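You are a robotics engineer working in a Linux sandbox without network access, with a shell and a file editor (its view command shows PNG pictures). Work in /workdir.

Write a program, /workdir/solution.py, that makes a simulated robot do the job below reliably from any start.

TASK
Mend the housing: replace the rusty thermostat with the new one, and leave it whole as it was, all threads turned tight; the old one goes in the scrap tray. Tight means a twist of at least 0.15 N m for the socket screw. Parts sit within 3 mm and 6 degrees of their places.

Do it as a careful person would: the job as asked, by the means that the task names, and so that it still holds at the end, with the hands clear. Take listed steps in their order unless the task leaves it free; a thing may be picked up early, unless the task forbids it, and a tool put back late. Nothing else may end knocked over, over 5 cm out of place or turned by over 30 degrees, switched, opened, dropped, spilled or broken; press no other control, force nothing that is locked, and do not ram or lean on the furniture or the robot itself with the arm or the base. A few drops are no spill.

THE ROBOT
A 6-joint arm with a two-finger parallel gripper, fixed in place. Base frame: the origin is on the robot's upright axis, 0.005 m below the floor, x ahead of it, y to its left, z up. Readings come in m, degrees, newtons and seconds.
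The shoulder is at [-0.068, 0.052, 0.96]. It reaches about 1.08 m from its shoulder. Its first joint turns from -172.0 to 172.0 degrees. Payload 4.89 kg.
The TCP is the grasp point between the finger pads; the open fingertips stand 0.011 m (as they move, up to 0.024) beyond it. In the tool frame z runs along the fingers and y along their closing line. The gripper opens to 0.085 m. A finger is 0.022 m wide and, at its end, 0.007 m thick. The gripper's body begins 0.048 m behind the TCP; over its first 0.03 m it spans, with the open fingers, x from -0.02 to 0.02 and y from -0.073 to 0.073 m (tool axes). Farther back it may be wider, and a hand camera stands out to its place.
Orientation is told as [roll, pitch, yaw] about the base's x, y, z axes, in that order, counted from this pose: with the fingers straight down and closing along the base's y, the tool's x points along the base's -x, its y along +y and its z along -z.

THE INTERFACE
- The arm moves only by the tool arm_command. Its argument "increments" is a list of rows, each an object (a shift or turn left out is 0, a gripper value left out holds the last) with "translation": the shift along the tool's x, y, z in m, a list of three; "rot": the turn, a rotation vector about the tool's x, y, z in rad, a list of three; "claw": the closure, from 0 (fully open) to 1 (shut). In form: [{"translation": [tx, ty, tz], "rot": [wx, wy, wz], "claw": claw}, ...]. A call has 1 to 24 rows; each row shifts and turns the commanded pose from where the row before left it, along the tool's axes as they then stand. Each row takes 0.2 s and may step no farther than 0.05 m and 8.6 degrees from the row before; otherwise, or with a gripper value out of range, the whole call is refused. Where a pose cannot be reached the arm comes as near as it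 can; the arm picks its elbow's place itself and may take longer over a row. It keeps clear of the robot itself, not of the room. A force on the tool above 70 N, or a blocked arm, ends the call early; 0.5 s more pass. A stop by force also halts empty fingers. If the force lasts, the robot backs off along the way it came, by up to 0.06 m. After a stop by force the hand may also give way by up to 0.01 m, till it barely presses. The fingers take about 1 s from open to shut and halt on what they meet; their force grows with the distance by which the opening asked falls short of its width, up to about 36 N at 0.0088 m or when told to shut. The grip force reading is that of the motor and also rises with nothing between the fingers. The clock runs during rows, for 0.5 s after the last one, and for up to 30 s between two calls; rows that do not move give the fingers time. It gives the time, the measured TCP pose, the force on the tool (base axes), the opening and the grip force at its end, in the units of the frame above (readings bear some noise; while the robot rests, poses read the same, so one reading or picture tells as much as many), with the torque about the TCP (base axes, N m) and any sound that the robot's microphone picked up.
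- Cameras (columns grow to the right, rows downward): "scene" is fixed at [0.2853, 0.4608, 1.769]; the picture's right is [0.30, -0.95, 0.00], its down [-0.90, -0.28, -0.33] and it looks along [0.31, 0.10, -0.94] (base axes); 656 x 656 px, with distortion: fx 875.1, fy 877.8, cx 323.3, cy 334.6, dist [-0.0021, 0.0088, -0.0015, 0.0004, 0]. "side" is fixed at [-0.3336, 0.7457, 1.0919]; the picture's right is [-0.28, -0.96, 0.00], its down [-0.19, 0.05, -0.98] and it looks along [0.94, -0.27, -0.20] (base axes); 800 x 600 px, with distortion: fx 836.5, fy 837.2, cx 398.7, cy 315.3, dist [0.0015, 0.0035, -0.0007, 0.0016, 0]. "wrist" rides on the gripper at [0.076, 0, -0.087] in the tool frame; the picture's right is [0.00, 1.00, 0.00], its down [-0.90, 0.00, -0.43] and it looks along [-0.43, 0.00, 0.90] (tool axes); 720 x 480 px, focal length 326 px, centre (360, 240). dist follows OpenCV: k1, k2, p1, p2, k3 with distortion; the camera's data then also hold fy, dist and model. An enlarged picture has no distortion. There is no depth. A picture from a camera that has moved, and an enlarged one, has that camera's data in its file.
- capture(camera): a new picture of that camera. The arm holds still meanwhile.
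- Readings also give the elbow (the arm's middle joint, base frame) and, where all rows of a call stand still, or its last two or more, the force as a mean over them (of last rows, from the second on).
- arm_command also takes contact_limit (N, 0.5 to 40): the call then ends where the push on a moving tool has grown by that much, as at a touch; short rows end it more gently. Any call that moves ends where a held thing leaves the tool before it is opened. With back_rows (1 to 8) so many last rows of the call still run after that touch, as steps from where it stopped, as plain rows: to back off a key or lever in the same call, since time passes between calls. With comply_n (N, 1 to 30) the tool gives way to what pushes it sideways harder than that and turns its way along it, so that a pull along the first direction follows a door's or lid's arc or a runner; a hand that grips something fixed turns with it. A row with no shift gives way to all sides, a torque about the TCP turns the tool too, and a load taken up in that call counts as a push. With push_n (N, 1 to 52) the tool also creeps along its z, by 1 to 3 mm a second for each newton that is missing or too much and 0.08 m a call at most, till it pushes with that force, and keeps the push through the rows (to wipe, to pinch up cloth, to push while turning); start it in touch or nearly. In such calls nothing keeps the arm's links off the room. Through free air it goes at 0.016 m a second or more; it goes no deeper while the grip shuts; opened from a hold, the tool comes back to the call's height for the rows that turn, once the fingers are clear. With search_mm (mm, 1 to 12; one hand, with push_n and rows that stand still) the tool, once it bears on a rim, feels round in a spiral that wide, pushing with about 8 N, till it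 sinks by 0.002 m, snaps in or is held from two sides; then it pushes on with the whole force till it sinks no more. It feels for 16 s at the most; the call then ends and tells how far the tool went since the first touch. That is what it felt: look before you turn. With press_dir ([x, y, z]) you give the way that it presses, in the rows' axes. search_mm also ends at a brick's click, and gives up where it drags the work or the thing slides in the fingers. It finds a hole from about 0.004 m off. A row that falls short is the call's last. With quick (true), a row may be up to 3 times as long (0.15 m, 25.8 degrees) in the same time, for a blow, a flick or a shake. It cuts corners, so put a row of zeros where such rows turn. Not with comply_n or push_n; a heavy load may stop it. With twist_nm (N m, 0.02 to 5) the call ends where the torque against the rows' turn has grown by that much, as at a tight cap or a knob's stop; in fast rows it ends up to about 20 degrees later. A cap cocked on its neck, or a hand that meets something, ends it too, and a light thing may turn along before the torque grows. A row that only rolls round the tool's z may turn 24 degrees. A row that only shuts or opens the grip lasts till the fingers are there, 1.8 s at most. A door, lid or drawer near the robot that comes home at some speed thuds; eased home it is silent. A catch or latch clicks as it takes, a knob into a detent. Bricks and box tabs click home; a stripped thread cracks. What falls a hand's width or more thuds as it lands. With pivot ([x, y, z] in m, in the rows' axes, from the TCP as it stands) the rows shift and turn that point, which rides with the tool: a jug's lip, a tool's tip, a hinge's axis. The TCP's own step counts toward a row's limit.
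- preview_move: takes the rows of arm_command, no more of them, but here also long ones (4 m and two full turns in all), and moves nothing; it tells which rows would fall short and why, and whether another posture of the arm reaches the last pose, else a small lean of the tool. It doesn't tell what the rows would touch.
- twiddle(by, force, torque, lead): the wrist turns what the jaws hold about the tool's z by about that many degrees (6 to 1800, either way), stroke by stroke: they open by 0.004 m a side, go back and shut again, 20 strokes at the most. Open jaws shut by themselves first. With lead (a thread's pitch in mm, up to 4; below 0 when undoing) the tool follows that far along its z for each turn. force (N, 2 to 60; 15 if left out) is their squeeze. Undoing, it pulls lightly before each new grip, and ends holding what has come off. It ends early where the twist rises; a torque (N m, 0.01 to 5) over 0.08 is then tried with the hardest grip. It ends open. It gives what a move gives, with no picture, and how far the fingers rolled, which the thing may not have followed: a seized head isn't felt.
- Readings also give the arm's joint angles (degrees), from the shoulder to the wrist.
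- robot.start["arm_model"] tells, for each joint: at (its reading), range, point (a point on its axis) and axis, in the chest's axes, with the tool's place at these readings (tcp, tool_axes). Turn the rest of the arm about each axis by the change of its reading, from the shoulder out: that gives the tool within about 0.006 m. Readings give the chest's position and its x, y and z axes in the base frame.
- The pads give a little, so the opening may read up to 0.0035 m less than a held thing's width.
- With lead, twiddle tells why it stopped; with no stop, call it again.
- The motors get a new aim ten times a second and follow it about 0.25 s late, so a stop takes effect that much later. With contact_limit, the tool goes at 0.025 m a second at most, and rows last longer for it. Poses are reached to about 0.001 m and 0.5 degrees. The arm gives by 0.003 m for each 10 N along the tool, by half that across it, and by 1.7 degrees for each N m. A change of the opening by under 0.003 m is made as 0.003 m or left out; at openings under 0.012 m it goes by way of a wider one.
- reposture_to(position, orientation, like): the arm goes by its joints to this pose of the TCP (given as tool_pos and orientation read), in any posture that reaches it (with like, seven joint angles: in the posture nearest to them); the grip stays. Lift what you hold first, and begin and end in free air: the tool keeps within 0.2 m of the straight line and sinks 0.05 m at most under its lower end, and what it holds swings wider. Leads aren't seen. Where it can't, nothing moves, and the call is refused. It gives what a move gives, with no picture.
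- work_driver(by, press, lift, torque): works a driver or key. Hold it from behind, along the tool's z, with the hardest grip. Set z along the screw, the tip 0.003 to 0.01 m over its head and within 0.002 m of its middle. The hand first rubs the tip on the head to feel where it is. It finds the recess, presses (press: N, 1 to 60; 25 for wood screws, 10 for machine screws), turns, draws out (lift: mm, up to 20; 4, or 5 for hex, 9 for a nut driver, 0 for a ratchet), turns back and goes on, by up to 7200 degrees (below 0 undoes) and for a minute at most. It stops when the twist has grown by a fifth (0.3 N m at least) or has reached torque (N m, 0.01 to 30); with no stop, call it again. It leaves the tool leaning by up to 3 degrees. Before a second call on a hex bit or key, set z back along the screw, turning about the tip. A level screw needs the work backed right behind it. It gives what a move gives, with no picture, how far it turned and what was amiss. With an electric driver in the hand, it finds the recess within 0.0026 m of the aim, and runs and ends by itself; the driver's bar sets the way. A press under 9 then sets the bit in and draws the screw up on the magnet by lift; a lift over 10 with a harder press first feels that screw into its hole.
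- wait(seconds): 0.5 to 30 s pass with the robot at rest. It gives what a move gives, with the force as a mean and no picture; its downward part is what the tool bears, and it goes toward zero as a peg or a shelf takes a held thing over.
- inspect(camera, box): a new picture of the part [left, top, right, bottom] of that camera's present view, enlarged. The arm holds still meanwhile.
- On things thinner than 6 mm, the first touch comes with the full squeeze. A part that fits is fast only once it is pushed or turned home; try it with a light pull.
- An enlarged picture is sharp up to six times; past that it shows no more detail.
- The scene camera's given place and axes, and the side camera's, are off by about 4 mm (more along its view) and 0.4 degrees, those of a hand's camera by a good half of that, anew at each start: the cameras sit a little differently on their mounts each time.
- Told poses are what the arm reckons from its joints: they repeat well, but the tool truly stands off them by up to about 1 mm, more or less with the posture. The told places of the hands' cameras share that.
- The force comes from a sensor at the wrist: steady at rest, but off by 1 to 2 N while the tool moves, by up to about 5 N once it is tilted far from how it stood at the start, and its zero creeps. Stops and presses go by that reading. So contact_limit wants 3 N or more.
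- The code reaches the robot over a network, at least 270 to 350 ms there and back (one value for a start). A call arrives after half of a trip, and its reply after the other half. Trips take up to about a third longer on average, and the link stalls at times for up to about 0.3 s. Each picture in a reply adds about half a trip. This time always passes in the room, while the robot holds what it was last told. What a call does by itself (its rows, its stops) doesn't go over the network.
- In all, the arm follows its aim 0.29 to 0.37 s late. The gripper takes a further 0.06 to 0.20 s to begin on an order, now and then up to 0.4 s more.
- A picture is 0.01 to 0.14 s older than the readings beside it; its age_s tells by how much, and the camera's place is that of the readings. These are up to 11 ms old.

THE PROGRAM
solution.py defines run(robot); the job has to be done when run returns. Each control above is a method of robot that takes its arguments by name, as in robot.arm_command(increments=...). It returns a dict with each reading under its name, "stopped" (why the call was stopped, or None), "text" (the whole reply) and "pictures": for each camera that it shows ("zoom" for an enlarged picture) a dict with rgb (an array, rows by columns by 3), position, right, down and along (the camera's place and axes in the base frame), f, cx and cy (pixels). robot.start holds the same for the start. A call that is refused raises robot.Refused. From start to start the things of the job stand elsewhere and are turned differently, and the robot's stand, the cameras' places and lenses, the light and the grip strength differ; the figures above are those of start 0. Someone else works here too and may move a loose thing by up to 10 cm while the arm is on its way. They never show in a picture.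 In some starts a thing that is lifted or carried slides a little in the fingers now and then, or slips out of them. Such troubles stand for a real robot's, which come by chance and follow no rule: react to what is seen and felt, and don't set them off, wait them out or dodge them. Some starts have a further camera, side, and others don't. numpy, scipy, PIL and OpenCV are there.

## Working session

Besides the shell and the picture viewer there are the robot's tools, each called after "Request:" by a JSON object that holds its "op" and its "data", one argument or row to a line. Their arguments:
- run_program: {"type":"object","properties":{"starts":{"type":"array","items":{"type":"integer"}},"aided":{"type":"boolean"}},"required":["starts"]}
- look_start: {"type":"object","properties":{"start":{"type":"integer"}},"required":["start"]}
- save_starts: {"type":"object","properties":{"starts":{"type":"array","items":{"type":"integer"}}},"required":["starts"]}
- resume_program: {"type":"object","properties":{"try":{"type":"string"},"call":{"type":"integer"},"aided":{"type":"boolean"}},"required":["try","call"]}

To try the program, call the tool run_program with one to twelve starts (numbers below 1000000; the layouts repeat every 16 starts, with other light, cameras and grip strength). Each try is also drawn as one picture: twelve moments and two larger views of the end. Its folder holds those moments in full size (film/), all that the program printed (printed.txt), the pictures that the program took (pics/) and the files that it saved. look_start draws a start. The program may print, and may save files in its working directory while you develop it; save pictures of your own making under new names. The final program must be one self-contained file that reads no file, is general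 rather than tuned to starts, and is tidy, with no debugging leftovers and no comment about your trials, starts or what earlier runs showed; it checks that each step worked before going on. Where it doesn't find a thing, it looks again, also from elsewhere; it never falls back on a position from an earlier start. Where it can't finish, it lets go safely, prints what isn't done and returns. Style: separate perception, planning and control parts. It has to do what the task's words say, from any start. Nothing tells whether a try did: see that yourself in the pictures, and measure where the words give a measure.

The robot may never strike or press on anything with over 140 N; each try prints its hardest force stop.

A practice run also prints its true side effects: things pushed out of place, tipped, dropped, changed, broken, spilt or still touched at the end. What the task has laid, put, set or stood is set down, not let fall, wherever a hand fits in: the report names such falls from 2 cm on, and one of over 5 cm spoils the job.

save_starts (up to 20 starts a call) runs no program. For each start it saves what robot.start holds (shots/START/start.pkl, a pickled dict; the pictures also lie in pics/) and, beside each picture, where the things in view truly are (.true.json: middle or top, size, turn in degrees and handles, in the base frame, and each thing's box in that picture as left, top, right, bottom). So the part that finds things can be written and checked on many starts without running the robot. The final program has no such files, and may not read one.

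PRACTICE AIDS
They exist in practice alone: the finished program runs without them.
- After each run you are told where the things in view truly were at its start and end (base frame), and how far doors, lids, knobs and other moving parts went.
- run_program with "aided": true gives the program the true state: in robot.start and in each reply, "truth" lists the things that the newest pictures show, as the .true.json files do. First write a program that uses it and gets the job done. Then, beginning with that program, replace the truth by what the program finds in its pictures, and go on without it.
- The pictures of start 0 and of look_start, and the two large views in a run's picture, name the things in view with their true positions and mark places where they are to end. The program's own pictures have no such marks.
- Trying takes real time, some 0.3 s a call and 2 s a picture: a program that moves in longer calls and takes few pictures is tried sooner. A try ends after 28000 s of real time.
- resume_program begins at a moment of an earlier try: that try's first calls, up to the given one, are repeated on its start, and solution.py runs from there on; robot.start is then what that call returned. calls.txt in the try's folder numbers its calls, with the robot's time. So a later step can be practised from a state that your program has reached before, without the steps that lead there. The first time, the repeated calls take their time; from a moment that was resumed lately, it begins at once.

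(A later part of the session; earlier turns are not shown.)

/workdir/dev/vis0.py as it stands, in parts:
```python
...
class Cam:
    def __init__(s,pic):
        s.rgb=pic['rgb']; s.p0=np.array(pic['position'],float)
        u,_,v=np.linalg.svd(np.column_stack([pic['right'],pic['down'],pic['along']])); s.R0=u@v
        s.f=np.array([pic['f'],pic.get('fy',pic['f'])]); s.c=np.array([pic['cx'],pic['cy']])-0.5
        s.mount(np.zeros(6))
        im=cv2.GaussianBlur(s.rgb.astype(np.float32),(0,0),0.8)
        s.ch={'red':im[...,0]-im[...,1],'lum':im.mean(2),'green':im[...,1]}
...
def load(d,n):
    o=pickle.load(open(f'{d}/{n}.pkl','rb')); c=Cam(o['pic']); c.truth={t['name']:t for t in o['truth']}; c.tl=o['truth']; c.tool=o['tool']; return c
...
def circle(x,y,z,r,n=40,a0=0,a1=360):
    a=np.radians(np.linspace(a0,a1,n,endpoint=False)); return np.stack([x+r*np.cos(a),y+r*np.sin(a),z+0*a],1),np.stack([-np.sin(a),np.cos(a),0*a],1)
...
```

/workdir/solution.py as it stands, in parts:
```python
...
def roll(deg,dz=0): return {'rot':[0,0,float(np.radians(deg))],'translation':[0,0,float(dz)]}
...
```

View /workdir/pics/m.png

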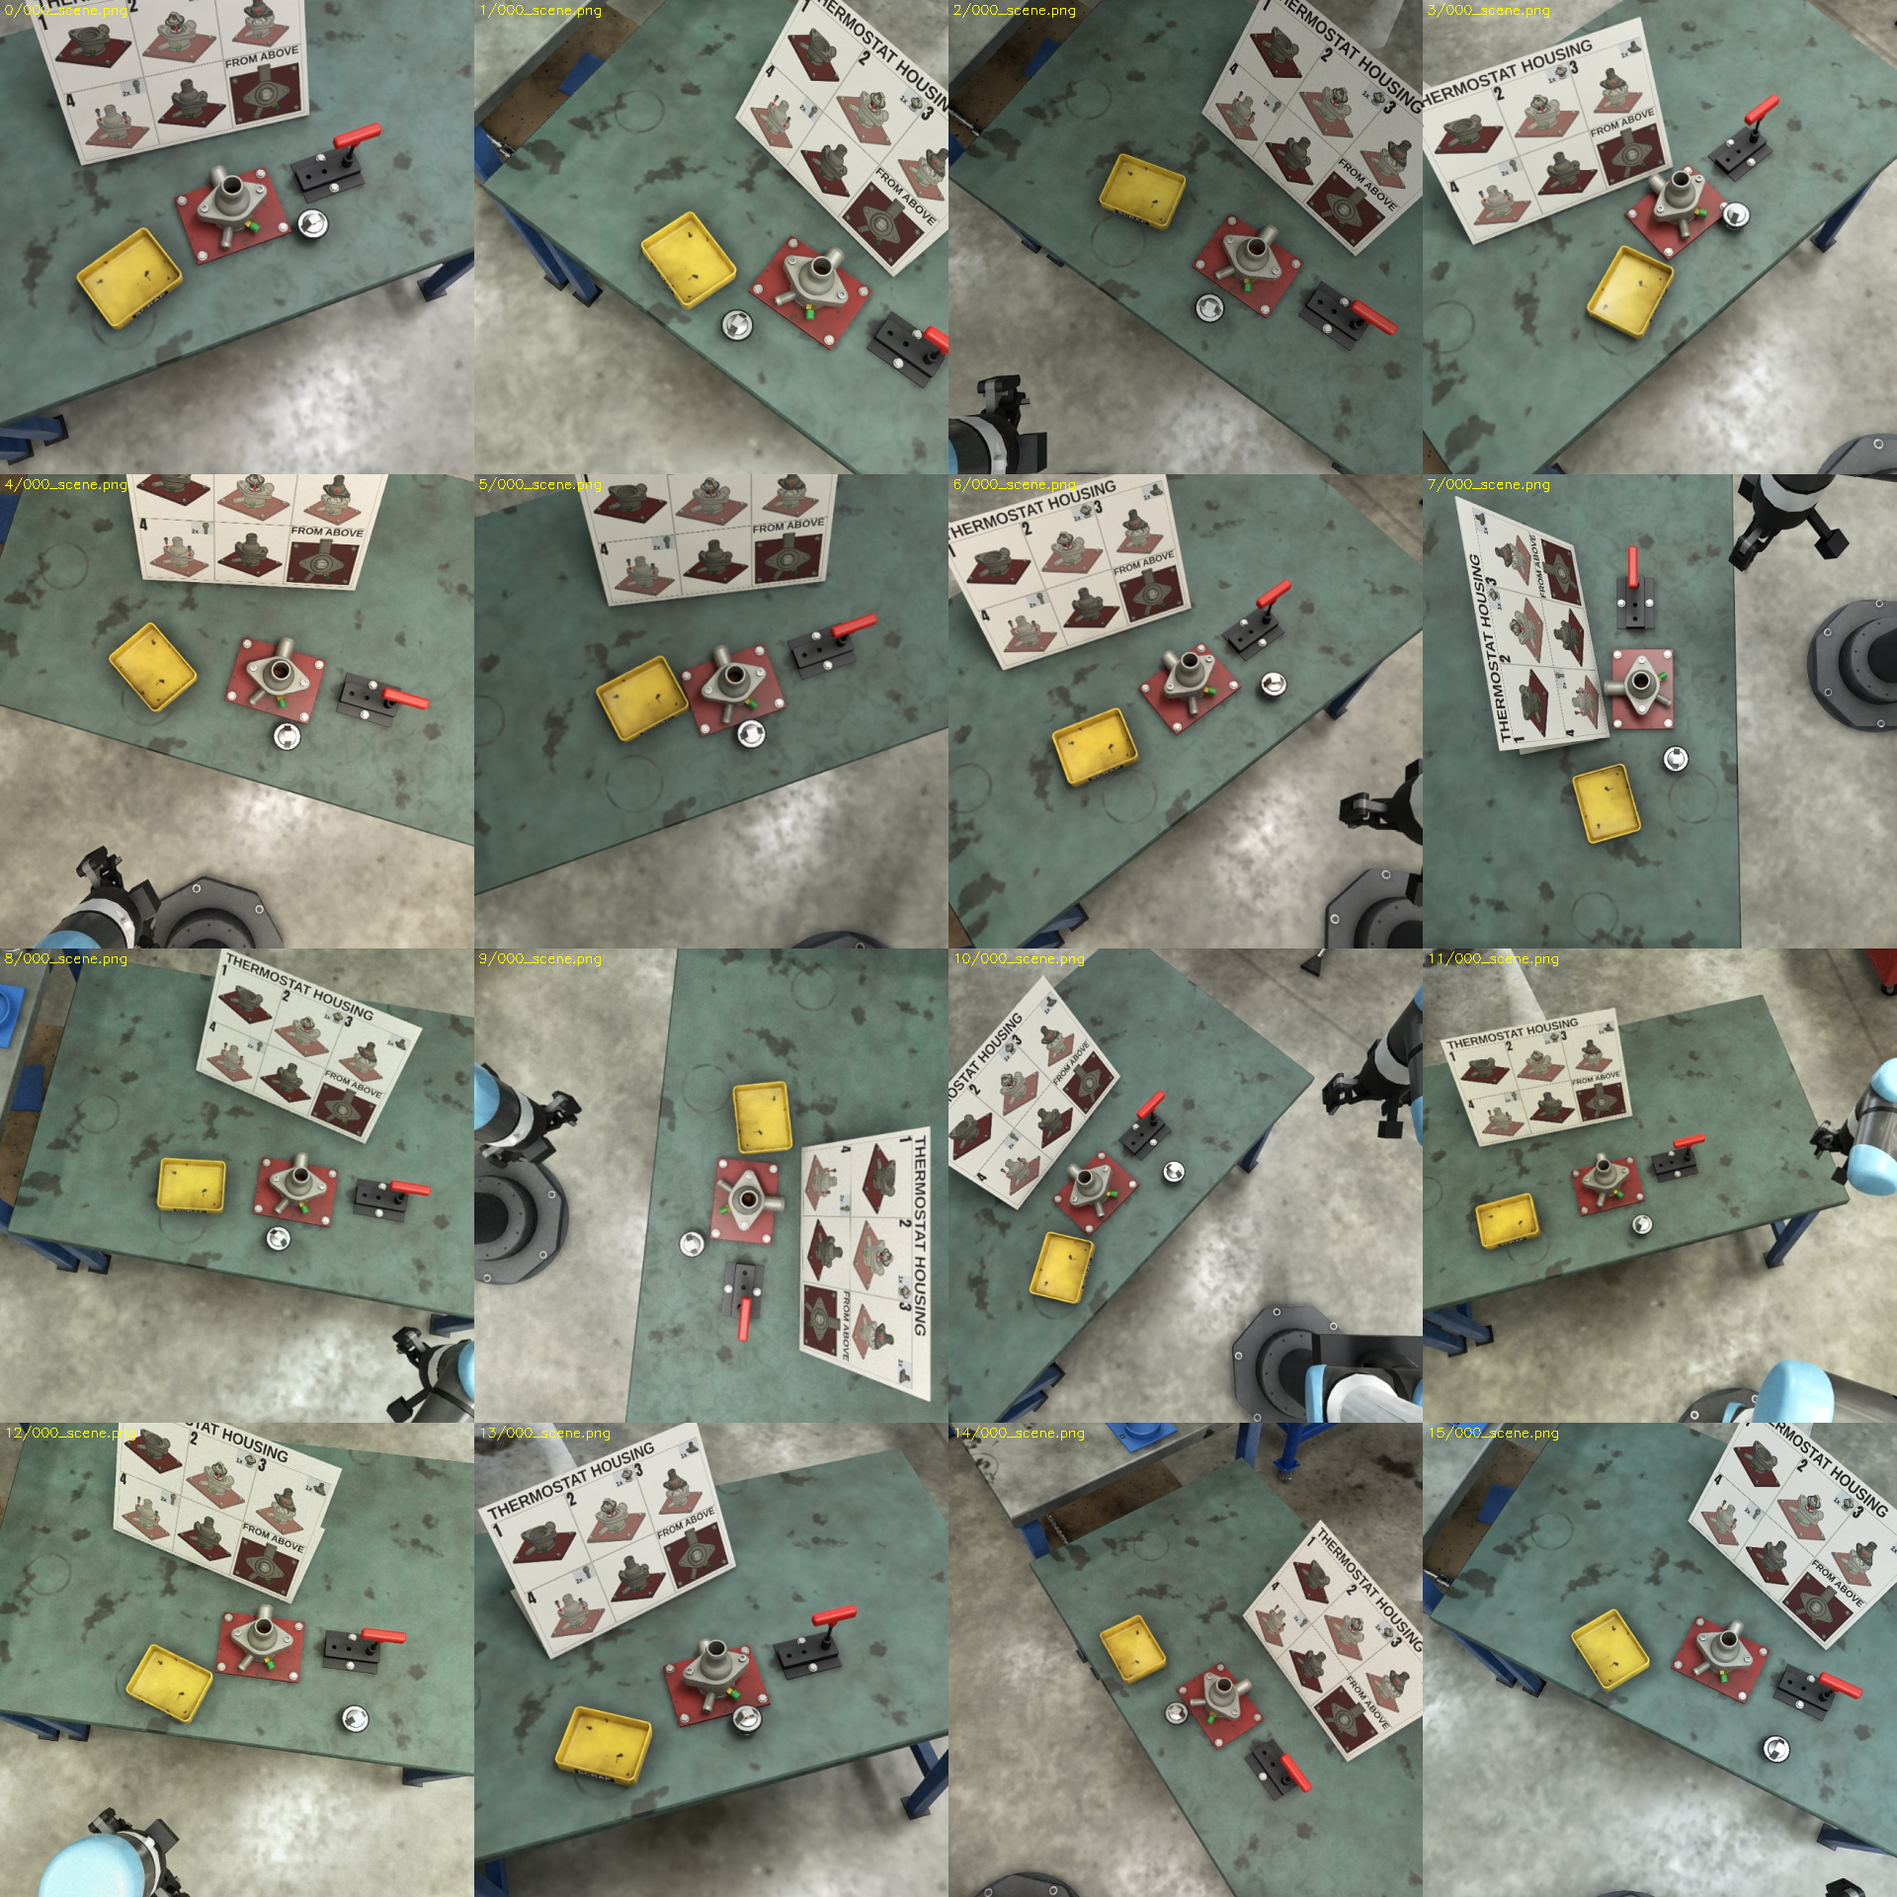

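```bash
cd /workdir && cat > src/00_head.py <<'EOF'
"""Replace the rusty thermostat in the housing with the new one.

Lengths are in metres and angles in degrees.  The housing frame lies on the bench under the
middle of the housing; its x axis runs through both screws toward the stand of the hex key.
"""
from collections import namedtuple

import cv2
import numpy as np
from scipy.ndimage import map_coordinates
from scipy.optimize import least_squares
from scipy.spatial.transform import Rotation

# ======================================================================================
# Shapes of the parts and of the hand
# ======================================================================================

UP = np.array([0.0, 0.0, 1.0])

PLATE_HALF = (0.085, 0.065)
PLATE_EDGE_Z = 0.0065
PLATE_BOLTS = [(x, y, 0.009) for x in (-0.073, 0.073) for y in (-0.053, 0.053)]
BOLT_RADIUS = 0.00815

STAND_MIDDLE = (0.185, 0.015, 0.0025)
STAND_HALF = (0.054, 0.0402)
STAND_BOLTS = [(0.185, -0.015, 0.005), (0.185, 0.045, 0.005)]
STAND_TOP = 0.018
STAND_HOLES = [(0.177, 0.015), (0.147, 0.015)]

KEY_SLEEVE = (0.219, 0.015)
KEY_LENGTH = 0.110
KEY_TOP = 0.128

SCREW_SPACING = 0.048
SCREW_TOP = 0.079
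SCREW_HEAD = 0.013
SCREW_LENGTH = 0.028
THREAD_PITCH = 0.00125
THREAD_LENGTH = 0.007

OUTLET_SEAT = 0.058
OUTLET_HEIGHT = 0.072
OUTLET_FLANGE = 0.013
OUTLET_BORE = 0.0139
OUTLET_NECK = 0.034

THERMOSTAT_SEAT = 0.024
THERMOSTAT_HEIGHT = 0.0566
THERMOSTAT_DISC = (0.02413, 0.0335)
THERMOSTAT_SEAL = (0.0275, 0.032)
BRIDGE_WIDTH = 0.012

TRAY_HALF = (0.070, 0.055)
TRAY_RIM = 0.034
TRAY_FLOOR = 0.004

FULL_OPENING = 0.0852
FINGERTIP = 0.024


class Pose:
    """A rigid frame; calling it takes points from that frame to its parent's."""

    def __init__(self, position=(0, 0, 0), rotation=np.eye(3)):
        self.position = np.array(position, float)
        self.rotation = np.array(rotation, float)

    @classmethod
    def upright(cls, position, yaw):
        return cls(position, Rotation.from_euler("z", yaw, degrees=True).as_matrix())

    @classmethod
    def nudge(cls, shift=(0, 0, 0), turn=(0, 0, 0)):
        return cls(shift, Rotation.from_rotvec(turn, degrees=True).as_matrix())

    def __call__(self, points):
        return np.asarray(points, float) @ self.rotation.T + self.position

    def __matmul__(self, other):
        return Pose(self(other.position), self.rotation @ other.rotation)

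    def local(self, points):
        return (np.asarray(points, float) - self.position) @ self.rotation

    def inverse(self):
        return Pose(self.local((0, 0, 0)), self.rotation.T)

    def shifted(self, by):
        return Pose(self.position + by, self.rotation)

    @property
    def yaw(self):
        return float(np.degrees(np.arctan2(self.rotation[1, 0], self.rotation[0, 0])))

    @property
    def tilt(self):
        return float(np.degrees(np.arccos(np.clip(self.rotation[2, 2], -1, 1))))

    @property
    def turn(self):
        return Rotation.from_matrix(self.rotation).as_rotvec(degrees=True)


def wrapped(angle, period=360.0):
    return (angle + period / 2) % period - period / 2


class Trouble(Exception):
    """A step that could not be done."""


EOF
cat > src/10_perception.py <<'EOF'
# ======================================================================================
# Perception
# ======================================================================================

class View:
    """A picture with the camera that took it."""

    def __init__(self, picture, mount_error=Pose()):
        u, _, v = np.linalg.svd(np.column_stack([picture[k] for k in ("right", "down", "along")]))
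        self.told = Pose(picture["position"], u @ v)
        self.pose = self.told @ mount_error
        self.focal = np.array([picture["f"], picture.get("fy", picture["f"])], float)
        self.centre = np.array([picture["cx"], picture["cy"]], float) - 0.5
        rgb = np.asarray(picture["rgb"], np.float32)
        if picture.get("dist") is not None:
            matrix = np.diag([*self.focal, 1.0])
            matrix[:2, 2] = self.centre
            rgb = cv2.undistort(rgb, matrix, np.asarray(picture["dist"], float))
        self.size = np.array(rgb.shape[1::-1])
        red, green, blue = cv2.split(cv2.GaussianBlur(rgb, (0, 0), 0.8))
        light = (red + green + blue) / 3
        self.channels = {
            "light": light,
            "green": green,
            "red": red - green,
            "redness": (red - green) / (light + 20),
            "yellowness": (np.minimum(red, green) - blue) / (light + 20),
        }

    def project(self, points):
        seen = self.pose.local(points)
        return seen[..., :2] / np.maximum(seen[..., 2:], 1e-3) * self.focal + self.centre

    def on_level(self, pixels, z):
        flat = (np.asarray(pixels, float) - self.centre) / self.focal
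        rays = np.concatenate([flat, np.ones_like(flat[..., :1])], -1) @ self.pose.rotation.T
        return self.pose.position + rays * (z - self.pose.position[2]) / np.minimum(rays[..., 2:], -1e-3)

    def shows(self, pixels, margin=3):
        return ((pixels >= margin) & (pixels < self.size - margin)).all(-1)

    def sample(self, channel, pixels):
        return map_coordinates(self.channels[channel], [pixels[..., 1], pixels[..., 0]], order=1, mode="nearest")

    def at(self, channel, points):
        return self.sample(channel, self.project(points))


# An edge runs anticlockwise seen from above.  Its sign tells whether the channel is higher (1)
# or lower (-1) on the inner side, or either (0).
Edge = namedtuple("Edge", "points tangents channel sign")
Fit = namedtuple("Fit", "pose support")


def arc(middle, radius, channel, sign, count=32, span=(0, 360)):
    angles = np.radians(span[0] + (np.arange(count) + 0.5) * (span[1] - span[0]) / count)
    out = np.column_stack([np.cos(angles), np.sin(angles), np.zeros(count)])
    return Edge(np.add(middle, radius * out), np.cross(UP, out), channel, sign)


def segment(start, end, channel, sign, count=16):
    way = np.subtract(end, start)
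    points = start + np.linspace(0.06, 0.94, count)[:, None] * way
    return Edge(points, np.tile(way / np.linalg.norm(way), (count, 1)), channel, sign)


def rectangle(middle, half, channel, sign, count=16):
    corners = [np.add(middle, (x * half[0], y * half[1], 0)) for x, y in ((1, -1), (1, 1), (-1, 1), (-1, -1))]
    return [segment(corners[i - 1], corners[i], channel, sign, count) for i in range(4)]


def points_of(edges):
    return np.concatenate([edge.points for edge in edges])


def flange_edges(z, inset, channel, sign):
    """The outlet's flange: a disc joined by straight flanks to an ear round each screw."""
    disc, ear = 0.036 - inset, 0.012 - inset
    edges = []
    for side in (1, -1):
        hub, tip = np.array([0, 0, z]), np.array([side * SCREW_SPACING, 0, z])
        ahead, behind = (side * np.array([0.5, y * 0.75 ** 0.5, 0]) for y in (1, -1))
        facing = 90 - 90 * side
        edges += [arc(tip, ear, channel, sign, 10, (facing - 60, facing + 60)),
                  arc(hub, disc, channel, sign, 8, (facing + 60, facing + 120)),
                  segment(tip + ear * ahead, hub + disc * ahead, channel, sign, 10),
                  segment(hub + disc * behind, tip + ear * behind, channel, sign, 10)]
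    return edges


PLATE_EDGES = (rectangle((0, 0, PLATE_EDGE_Z), PLATE_HALF, "red", 1, 20)
               + [arc(bolt, BOLT_RADIUS, "red", -1, 16) for bolt in PLATE_BOLTS])
STAND_EDGES = (rectangle(STAND_MIDDLE, STAND_HALF, "green", -1, 20)[::2]
               + [arc(bolt, BOLT_RADIUS, "light", 1, 20) for bolt in STAND_BOLTS])
HOUSING_EDGES = PLATE_EDGES + [arc((0, 0, OUTLET_SEAT + OUTLET_HEIGHT), OUTLET_BORE, "light", -1, 40)]
SEAL_EDGES = [arc((0, 0, THERMOSTAT_DISC[1]), THERMOSTAT_DISC[0], "light", 1, 48),
              arc((0, 0, THERMOSTAT_SEAL[1]), THERMOSTAT_SEAL[0], "light", -1, 48)]


def match_edge(view, pose, edge, reach):
    """Seek the edge across its expected course: pixels found, normals, and which of them count."""
    pixels = view.project(pose(edge.points))
    along = view.project(pose(edge.points + 1e-4 * edge.tangents)) - pixels
    along /= np.linalg.norm(along, axis=1, keepdims=True) + 1e-12
    normals = np.column_stack([-along[:, 1], along[:, 0]])
    steps = np.arange(-reach - 1, reach + 1.01, 0.5)
    probes = pixels[:, None] + steps[None, :, None] * normals[:, None]
    profile = np.mean([view.sample(edge.channel, probes + k * along[:, None]) for k in (-1.5, 0, 1.5)], 0)
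    drop = profile[:, :-2] - profile[:, 2:]
    drop = drop * edge.sign if edge.sign else np.abs(drop)
    best = np.argmax(drop[:, 1:-1], 1) + 1
    before, peak, after = (drop[np.arange(len(best)), best + k] for k in (-1, 0, 1))
    found = (peak > 2.5) & (peak >= before) & (peak >= after) & view.shows(pixels)
    offsets = steps[best + 1] + found * 0.25 * (before - after) / np.minimum(before - 2 * peak + after, -1e-6)
    return pixels + offsets[:, None] * normals, normals, found


def fit_edges(sightings, arrange, spread, reaches):
    """Lay model edges on pictures.

    sightings: pairs of a view and the edges that it should show.  arrange: gives the model's pose
    for a vector of corrections, whose likely sizes are in spread.  reaches: search widths in pixels.
    """
    spread = np.array(spread, float)
    clouds = [points_of(edges) for _, edges in sightings]

    def misses(scaled):
        pose = arrange(scaled * spread)
        return np.concatenate([((view.project(pose(cloud)) - pixels) * normals).sum(1)[found]
                               for (view, _), cloud, (pixels, normals, found) in zip(sightings, clouds, matches)])

    def costs(scaled):
        miss = misses(scaled)
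        return np.concatenate([np.sign(miss) * softness * np.sqrt(np.log1p((miss / softness) ** 2)), scaled])

    best = np.zeros(len(spread))
    for reach in reaches:
        pose, softness = arrange(best * spread), reach / 4
        matches = [[np.concatenate(part) for part in zip(*(match_edge(view, pose, edge, reach) for edge in edges))]
                   for view, edges in sightings]
        best = least_squares(costs, best, method="lm", max_nfev=12 * len(best) + 12).x
    pose = arrange(best * spread)
    shown = sum(view.shows(view.project(pose(cloud))).sum() for (view, _), cloud in zip(sightings, clouds))
    return Fit(pose, (np.abs(misses(best)) < 1.3).sum() / max(shown, 0.5 * sum(map(len, clouds))))


def fit_upright(sightings, guess, spread, reaches):
    """Refine the place of an upright thing; spread is that across, in height and in yaw."""
    def arrange(change):
        return guess @ Pose.upright(change[:3], change[3])

    return fit_edges(sightings, arrange, (spread[0], *spread), reaches)


def blobs(mask, least, closing=5):
    """The outlines of the patches in a mask, the largest first."""
    mask = cv2.morphologyEx(mask.astype(np.uint8), cv2.MORPH_CLOSE, np.ones((closing, closing), np.uint8))
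    outlines, _ = cv2.findContours(mask, cv2.RETR_EXTERNAL, cv2.CHAIN_APPROX_NONE)
    return [o[:, 0].astype(float) for o in sorted(outlines, key=cv2.contourArea, reverse=True)
            if cv2.contourArea(o) >= least]


def bounding_box(points):
    """Middle, side lengths and yaw of the smallest level rectangle round some points."""
    middle, sides, yaw = cv2.minAreaRect((points[:, :2] * 1000).astype(np.float32))
    return np.array([*np.divide(middle, 1000), points[0, 2]]), np.divide(sides, 1000), yaw


def plate_guesses(view, outline):
    """The poses at which a red patch would be the base plate, seen whole along one side."""
    eye = view.pose.position
    middle, sides, yaw = bounding_box(view.on_level(outline, eye[2] - 1.0))
    for quarter in range(4):
        seen = np.roll(sides, quarter) / 2 + 1e-6
        for scale in PLATE_HALF / seen:
            frame = Pose.upright(eye + scale * (middle - eye) - PLATE_EDGE_Z * UP, yaw + 90 * quarter)
            for way in (1, -1):
                yield frame @ Pose((*(way * (PLATE_HALF - scale * seen)), 0))


def housing_likeness(view, pose):
    """How well the colours agree with a red plate, its bright bolts and the dark stand beside it."""
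    def border(margin):
        return points_of(rectangle((0, 0, PLATE_EDGE_Z), np.add(PLATE_HALF, margin), "red", 1))

    def share_red(points):
        return np.mean(view.at("redness", pose(points)) > 0.15)

    stand = view.at("light", pose(points_of(rectangle(STAND_MIDDLE, (0.04, 0.03), "light", 1))))
    bolts = view.at("light", pose(STAND_BOLTS))
    return (share_red(border(-0.004)) - share_red(border(0.007)) - 0.3 * share_red(PLATE_BOLTS)
            + 0.2 * np.mean(stand < 0.6 * bolts.max()) + 0.3 * share_red([(*KEY_SLEEVE, KEY_TOP - 0.008)]))


def find_housing(view):
    """The housing's frame to about a centimetre from one picture, or None."""
    guesses = [guess for outline in blobs(view.channels["redness"] > 0.15, 250)[:12]
               for guess in plate_guesses(view, outline)]
    guesses.sort(key=lambda guess: -housing_likeness(view, guess))
    fits = [fit_upright([(view, PLATE_EDGES + STAND_EDGES)], guess, (0.05, 0.1, 5), (6, 3, 2)) for guess in guesses[:6]]
    fits = [fit for fit in fits if fit.support > 0.5 and housing_likeness(view, fit.pose) > 0.6]
    return max(fits, key=lambda fit: fit.support).pose if fits else None


def calibrate(sightings, housing, level_known=False):
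    """Fit the housing's frame and the error of the hand camera's mount to views from several sides."""
    def arrange(change):
        error = Pose.nudge(change[4:7], change[7:])
        for view, _ in sightings:
            view.pose = view.told @ error
        return housing @ Pose.upright(change[:3], change[3])

    spread = (0.01, 0.01, 0.0001 if level_known else 0.01, 2) + (0.0015,) * 3 + (0.15,) * 3
    fit = fit_edges(sightings, arrange, spread, (28, 16, 8, 4, 3))
    view = sightings[0][0]
    return fit, view.told.inverse() @ view.pose


def find_tray(view, bench):
    """The yellow tray's frame on the bench, or None."""
    for outline in blobs(view.channels["yellowness"] > 0.4, 400):
        middle, sides, yaw = bounding_box(view.on_level(outline, bench + TRAY_RIM))
        if np.abs(np.sort(sides)[::-1] / 2 - TRAY_HALF).max() < 0.012:
            return Pose.upright(middle - TRAY_RIM * UP, yaw + 90 * (sides[1] > sides[0]))
    return None


def level_grid(frame, half, z, step):
    """A level lattice of points about a frame's origin."""
    x, y = np.meshgrid(np.arange(-half[0], half[0], step), np.arange(-half[1], half[1], step))
    return frame(np.stack([x, y, np.full_like(x, z)], -1))


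def ring_places(view, frame, half, z, dark, bright, count=4, step=0.001):
    """Where a level ring of radius dark is darker, all the way round, than one of radius bright."""
    grid = level_grid(frame, half, z, step)
    pixels = view.project(grid)
    level = np.log(view.sample("light", pixels) + 15)
    score = np.zeros_like(level)
    for angle in np.radians(np.arange(0, 360, 15)):
        def ring(radius):
            shift = np.round(radius / step * np.array([np.sin(angle), np.cos(angle)])).astype(int)
            return np.roll(level, shift, (0, 1))
        score += np.clip(ring(bright) - ring(dark), -0.5, 0.5) / 12
    score *= view.shows(pixels)
    places = []
    while len(places) < count and score.max() > 0.35:
        place = grid[np.unravel_index(np.argmax(score), score.shape)]
        places.append(place - z * UP)
        score[np.linalg.norm(grid - place, axis=-1) < 0.015] = 0
    return places


def rustiness(view, pose):
    disc = arc((0, 0, THERMOSTAT_DISC[1]), 0.021, "redness", 1).points
    return float(np.median(view.at("redness", pose(disc))))


def find_thermostat(view, frame, half, rusty):
    """The rusty or the new thermostat, standing near a frame's origin and at its height, or None."""
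    places = ring_places(view, frame, half, THERMOSTAT_DISC[1], 0.0259, 0.0215)
    fits = [fit_upright([(view, SEAL_EDGES)], Pose(place), (0.005, 0.002, 1), (6, 3)) for place in places]
    fits = [fit for fit in fits if fit.support > 0.55 and (rustiness(view, fit.pose) > 0.25) == rusty]
    return max(fits, key=lambda fit: fit.support).pose if fits else None


def bridge_edges():
    """The thermostat's bridge: a flat top with a sloping leg at each end."""
    top, foot, side = THERMOSTAT_HEIGHT, THERMOSTAT_DISC[1] + 0.001, BRIDGE_WIDTH / 2 - 0.0001
    edges = rectangle((0, 0, top), (0.009, side), "light", 0, 8)
    for end in (1, -1):
        edges += [segment((end * 0.009, y, top), (end * 0.0222, y, foot), "light", 0, 8) for y in (side, -side)]
    return edges


def turned_to_fit(view, pose, edges, period):
    """The pose, turned about its upright so that the picture shows the edges most strongly."""
    points = points_of(edges)
    tangents = np.concatenate([edge.tangents for edge in edges])

    def strength(trial):
        pixels = view.project(trial(points))
        along = view.project(trial(points + 1e-4 * tangents)) - pixels
        across = 1.5 * along[:, ::-1] * (1, -1) / (np.linalg.norm(along, axis=1, keepdims=True) + 1e-12)
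        channel = edges[0].channel
        return np.sqrt(np.abs(view.sample(channel, pixels + across) - view.sample(channel, pixels - across))).sum()

    return max((pose @ Pose.upright((0, 0, 0), yaw) for yaw in np.arange(-period / 2, period / 2)), key=strength)


EOF
cat > dev/build.py <<'EOF'
import sys,glob
s=''.join(open(f).read() for f in sorted(glob.glob('/workdir/src/*.py')))
for h in sys.argv[1:]: s+='\n\n'+open(h).read()
open('/workdir/solution.py','w').write(s.rstrip()+'\n')
compile(s,'solution.py','exec')
EOF
cat > dev/lib.py <<'EOF'
import glob,pickle,json,time,sys,os
exec(''.join(open(f).read() for f in sorted(glob.glob('/workdir/src/*.py'))))
np.set_printoptions(precision=2,suppress=True,linewidth=170)
def picf(f):
    f=f[:-4] if f.endswith('.png') else f
    p=json.load(open(f+'.json')); p['rgb']=cv2.imread(f+'.png')[...,::-1].copy(); return p
def pk(d,n): return pickle.load(open(f'{d}/{n}.pkl','rb'))
def draw(pic,view,pts,col=(0,255,0),im=None):
    im=pic['rgb'][...,::-1].copy() if im is None else im
    for p in view.project(pts):
        if abs(p).max()<5000: cv2.circle(im,tuple(np.round(p).astype(int)),1,col,-1)
    return im
def mont(ims,cols,out='/workdir/pics/m.png',w=640):
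    ims=[cv2.resize(i,(w,int(i.shape[0]*w/i.shape[1]))) for i in ims]; h=max(i.shape[0] for i in ims)
    ims=[np.pad(i,((0,h-i.shape[0]),(0,0),(0,0))) for i in ims]
    while len(ims)%cols: ims.append(ims[0]*0)
    cv2.imwrite(out,np.vstack([np.hstack(ims[i:i+cols]) for i in range(0,len(ims),cols)]))
EOF
cat > dev/t1.py <<'EOF'
exec(open('dev/lib.py').read())
for i in range(16):
    s=pickle.load(open(f'shots/{i}/start.pkl','rb')); T={t['name']:t for t in json.load(open(f'shots/{i}/pics/000_scene.true.json'))['things']}
    v=View(s['pictures']['scene']); t0=time.time(); h=find_housing(v); 
    o=T['water outlet']; z=T['new thermostat']['foot_top_z'][0]
    if h is None: print(i,'NONE'); continue
    tr=find_tray(v,h.position[2]); n=find_thermostat(v,h,(0.4,0.3),False)
    print(i,s['tool_pos'],s['pictures']['scene'].get('model'),(h.position-[*o['centre'][:2],z])*1000,round(h.yaw-o['yaw'],1),round(housing_likeness(v,h),2),None if tr is None else (tr.position-T['scrap']['top'])*1000,None if n is None else (n.position-T['new thermostat']['centre'])[:2]*1000,round(time.time()-t0,1))
cal=pickle.load(open('dev/calib.pkl','rb'))
for d in sorted(glob.glob('runs/012_*')):
    ov=View(pk(d,'ov')['pic']); h=find_housing(ov); P=cal[d][0]
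    if h is None: print(d,'NONE'); continue
    S=[(View(pk(d,n)['pic']),HOUSING_EDGES if n[0]=='h' else STAND_EDGES) for n in('h90','h180','h0','s0')]
    t0=time.time(); f,m=calibrate(S,h)
    print(d[-7:],(h.position-P[:3])*1000,(f.pose.position-P[:3])*1000,round(f.pose.yaw-np.degrees(P[3]),2),round(f.support,2),round(time.time()-t0,1),end=' ')
    f,m=calibrate(S,f.pose.shifted(UP*(P[2]-f.pose.position[2])),True); h=f.pose
    ov=View(pk(d,'ov')['pic'],m); n=find_thermostat(ov,h,(0.4,0.3),False); T={t['name']:t for t in pk(d,'ov')['truth']}; tr=find_tray(ov,h.position[2])
    print(None if tr is None else (tr.position-T['scrap']['top'])[:2]*1000,(n.position-T['new thermostat']['centre'])[:2]*1000,end=' ')
    for k in('n0','n1','n2'):
        v=View(pk(d,k)['pic'],m); q=find_thermostat(v,Pose([*n.position[:2],h.position[2]]),(0.06,0.06),False); q=turned_to_fit(v,q,bridge_edges(),180)
        print(round(wrapped(q.yaw-T['new thermostat']['yaw'],180)),end=' ')
    print()
EOF
python3 dev/t1.py
```

```text
0 [0.0945, 0.4389, 1.0344] radial [6.4  0.79 4.02] -0.0 1.34 [ 4.04 -0.85  0.02] [5.79 1.49] 0.3
1 [0.6321, 0.0633, 1.0557] radial [9.98 3.76 3.66] 0.1 1.4 [ 9.95  0.08 -0.34] [10.48  3.24] 0.3
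2 [0.1493, 0.4106, 1.0822] radial [ 0.63 -0.09  3.47] 0.3 1.38 [ 1.   -3.76 -0.53] [ 1.11 -0.37] 0.3
3 [-0.0093, 0.5099, 1.017] radial [2.02 0.22 0.93] -0.1 1.23 [-0.3   0.07 -3.07] [0.63 0.47] 0.3
4 [0.1825, 0.4335, 1.051] radial [  0.61 -15.31  -1.  ] -0.6 1.37 [  2.44 -15.88  -5.  ] [ -0.11 -14.29] 0.3
5 NONE
6 [0.1489, 0.4272, 1.0628] radial [10.56 -2.6  15.63] 0.3 1.32 [ 7.28 -4.23 11.63] [ 9.41 -1.81] 0.3
7 [0.4859, 0.4231, 1.0901] radial [-2.53 -3.41  6.75] 0.0 1.3 [-3.21 -4.07  2.75] [-2.5 -3.4] 0.3
8 [0.3747, 0.2274, 1.0724] radial [ 3.05 -3.38  3.65] -0.8 1.38 [ 2.15 -5.54 -0.35] [ 2.87 -2.88] 0.3
9 [0.1987, 0.4924, 1.0049] radial [5.06 9.44 4.48] 0.4 1.31 [5.59 7.65 0.48] [5.69 9.22] 0.3
10 [0.5454, 0.1275, 1.0816] radial [ 6.98 -3.15 -0.35] -0.4 1.39 [ 6.39 -5.11 -4.35] [ 5.25 -3.52] 0.3
11 [0.5519, 0.2365, 1.0994] radial [-0.88  0.21  1.63] -0.3 1.39 [-2.3  -4.18 -2.37] [-1.24  0.15] 0.3
12 [0.2602, 0.432, 1.0553] radial [-4.69 -2.6   2.  ] 0.6 1.42 [-5.02 -6.1  -2.  ] [-2.39 -1.64] 0.3
13 [-0.1486, 0.5061, 1.1041] radial [ 3.33 -2.21  9.47] -0.6 1.3 [ 1.82 -3.74  5.47] [ 1.68 -1.4 ] 0.3
14 [0.5339, 0.3013, 1.0584] radial [-9.06  5.27  5.23] -0.2 1.42 [-5.04  1.72  1.23] [-9.    4.88] 0.3
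15 [0.4284, 0.1878, 1.0297] radial [-3.65 -2.    1.95] 0.4 1.37 [-2.76 -4.73 -2.05] [-2.99 -2.14] 0.3
_start0 [ 1.82 -0.7  -2.42] [-0.01  0.01 -3.3 ] 0.04 0.94 0.1 [ 0.89 -4.46] [0.11 0.4 ] -1 0 0 
start17 [ 0.74 -0.32 -5.88] [ 0.03 -0.02 -5.57] 0.05 0.9 0.1 [ 2.41 -4.61] [0.19 0.47] 1 0 0 
start18 [-0.01  0.97  0.2 ] [-0.01 -0.   -0.1 ] 0.09 0.93 0.1 [ 0.44 -6.78] [-0.34 -0.48] 0 0 0 
start19 [-3.39 -3.59 -0.35] [-0.07  0.04 -0.21] 0.09 0.92 0.1 [ 1.13 -3.92] [-1.15 -0.37] -1 0 0 
start20 [-1.52 -4.64 -0.12] [-0.04  0.04 -0.06] 0.06 0.93 0.1 [ 3.09 -8.58] [-0.23  0.01] 0 0 0 
runs/012_start21 NONE
start22 [-3.02 -3.3   0.24] [-0.04  0.03  0.6 ] 0.07 0.93 0.1 [ 3.21 -7.48] [-1.48 -0.32] -1 0 -1 
start23 [-1.03 -2.12 -0.05] [-0.01 -0.04 -0.82] 0.06 0.93 0.1 [ -3.29 -10.05] [-0.54 -0.35] 0 0 -1 
start25 [-1.49 -2.66  3.89] [-0.01 -0.01  2.87] 0.06 0.94 0.1 [-0.68 -5.77] [-0.36  0.47] 0 0 0 
start26 [ 3.09 -4.08  3.78] [ 0.03 -0.05  3.3 ] 0.06 0.94 0.1 [ 0.73 -3.42] [-0.92  0.5 ] 0 0 0 
start29 [-1.03  0.47  0.46] [-0.03  0.05 -0.1 ] 0.06 0.94 0.1 [ 2.57 -6.67] [-0.25  0.93] 0 0 0 
start30 [-2.41 -1.71 -0.29] [-0.08  0.02 -1.09] 0.12 0.94 0.1 [ 3.91 -4.68] [0.42 0.49] 0 0 0 
```

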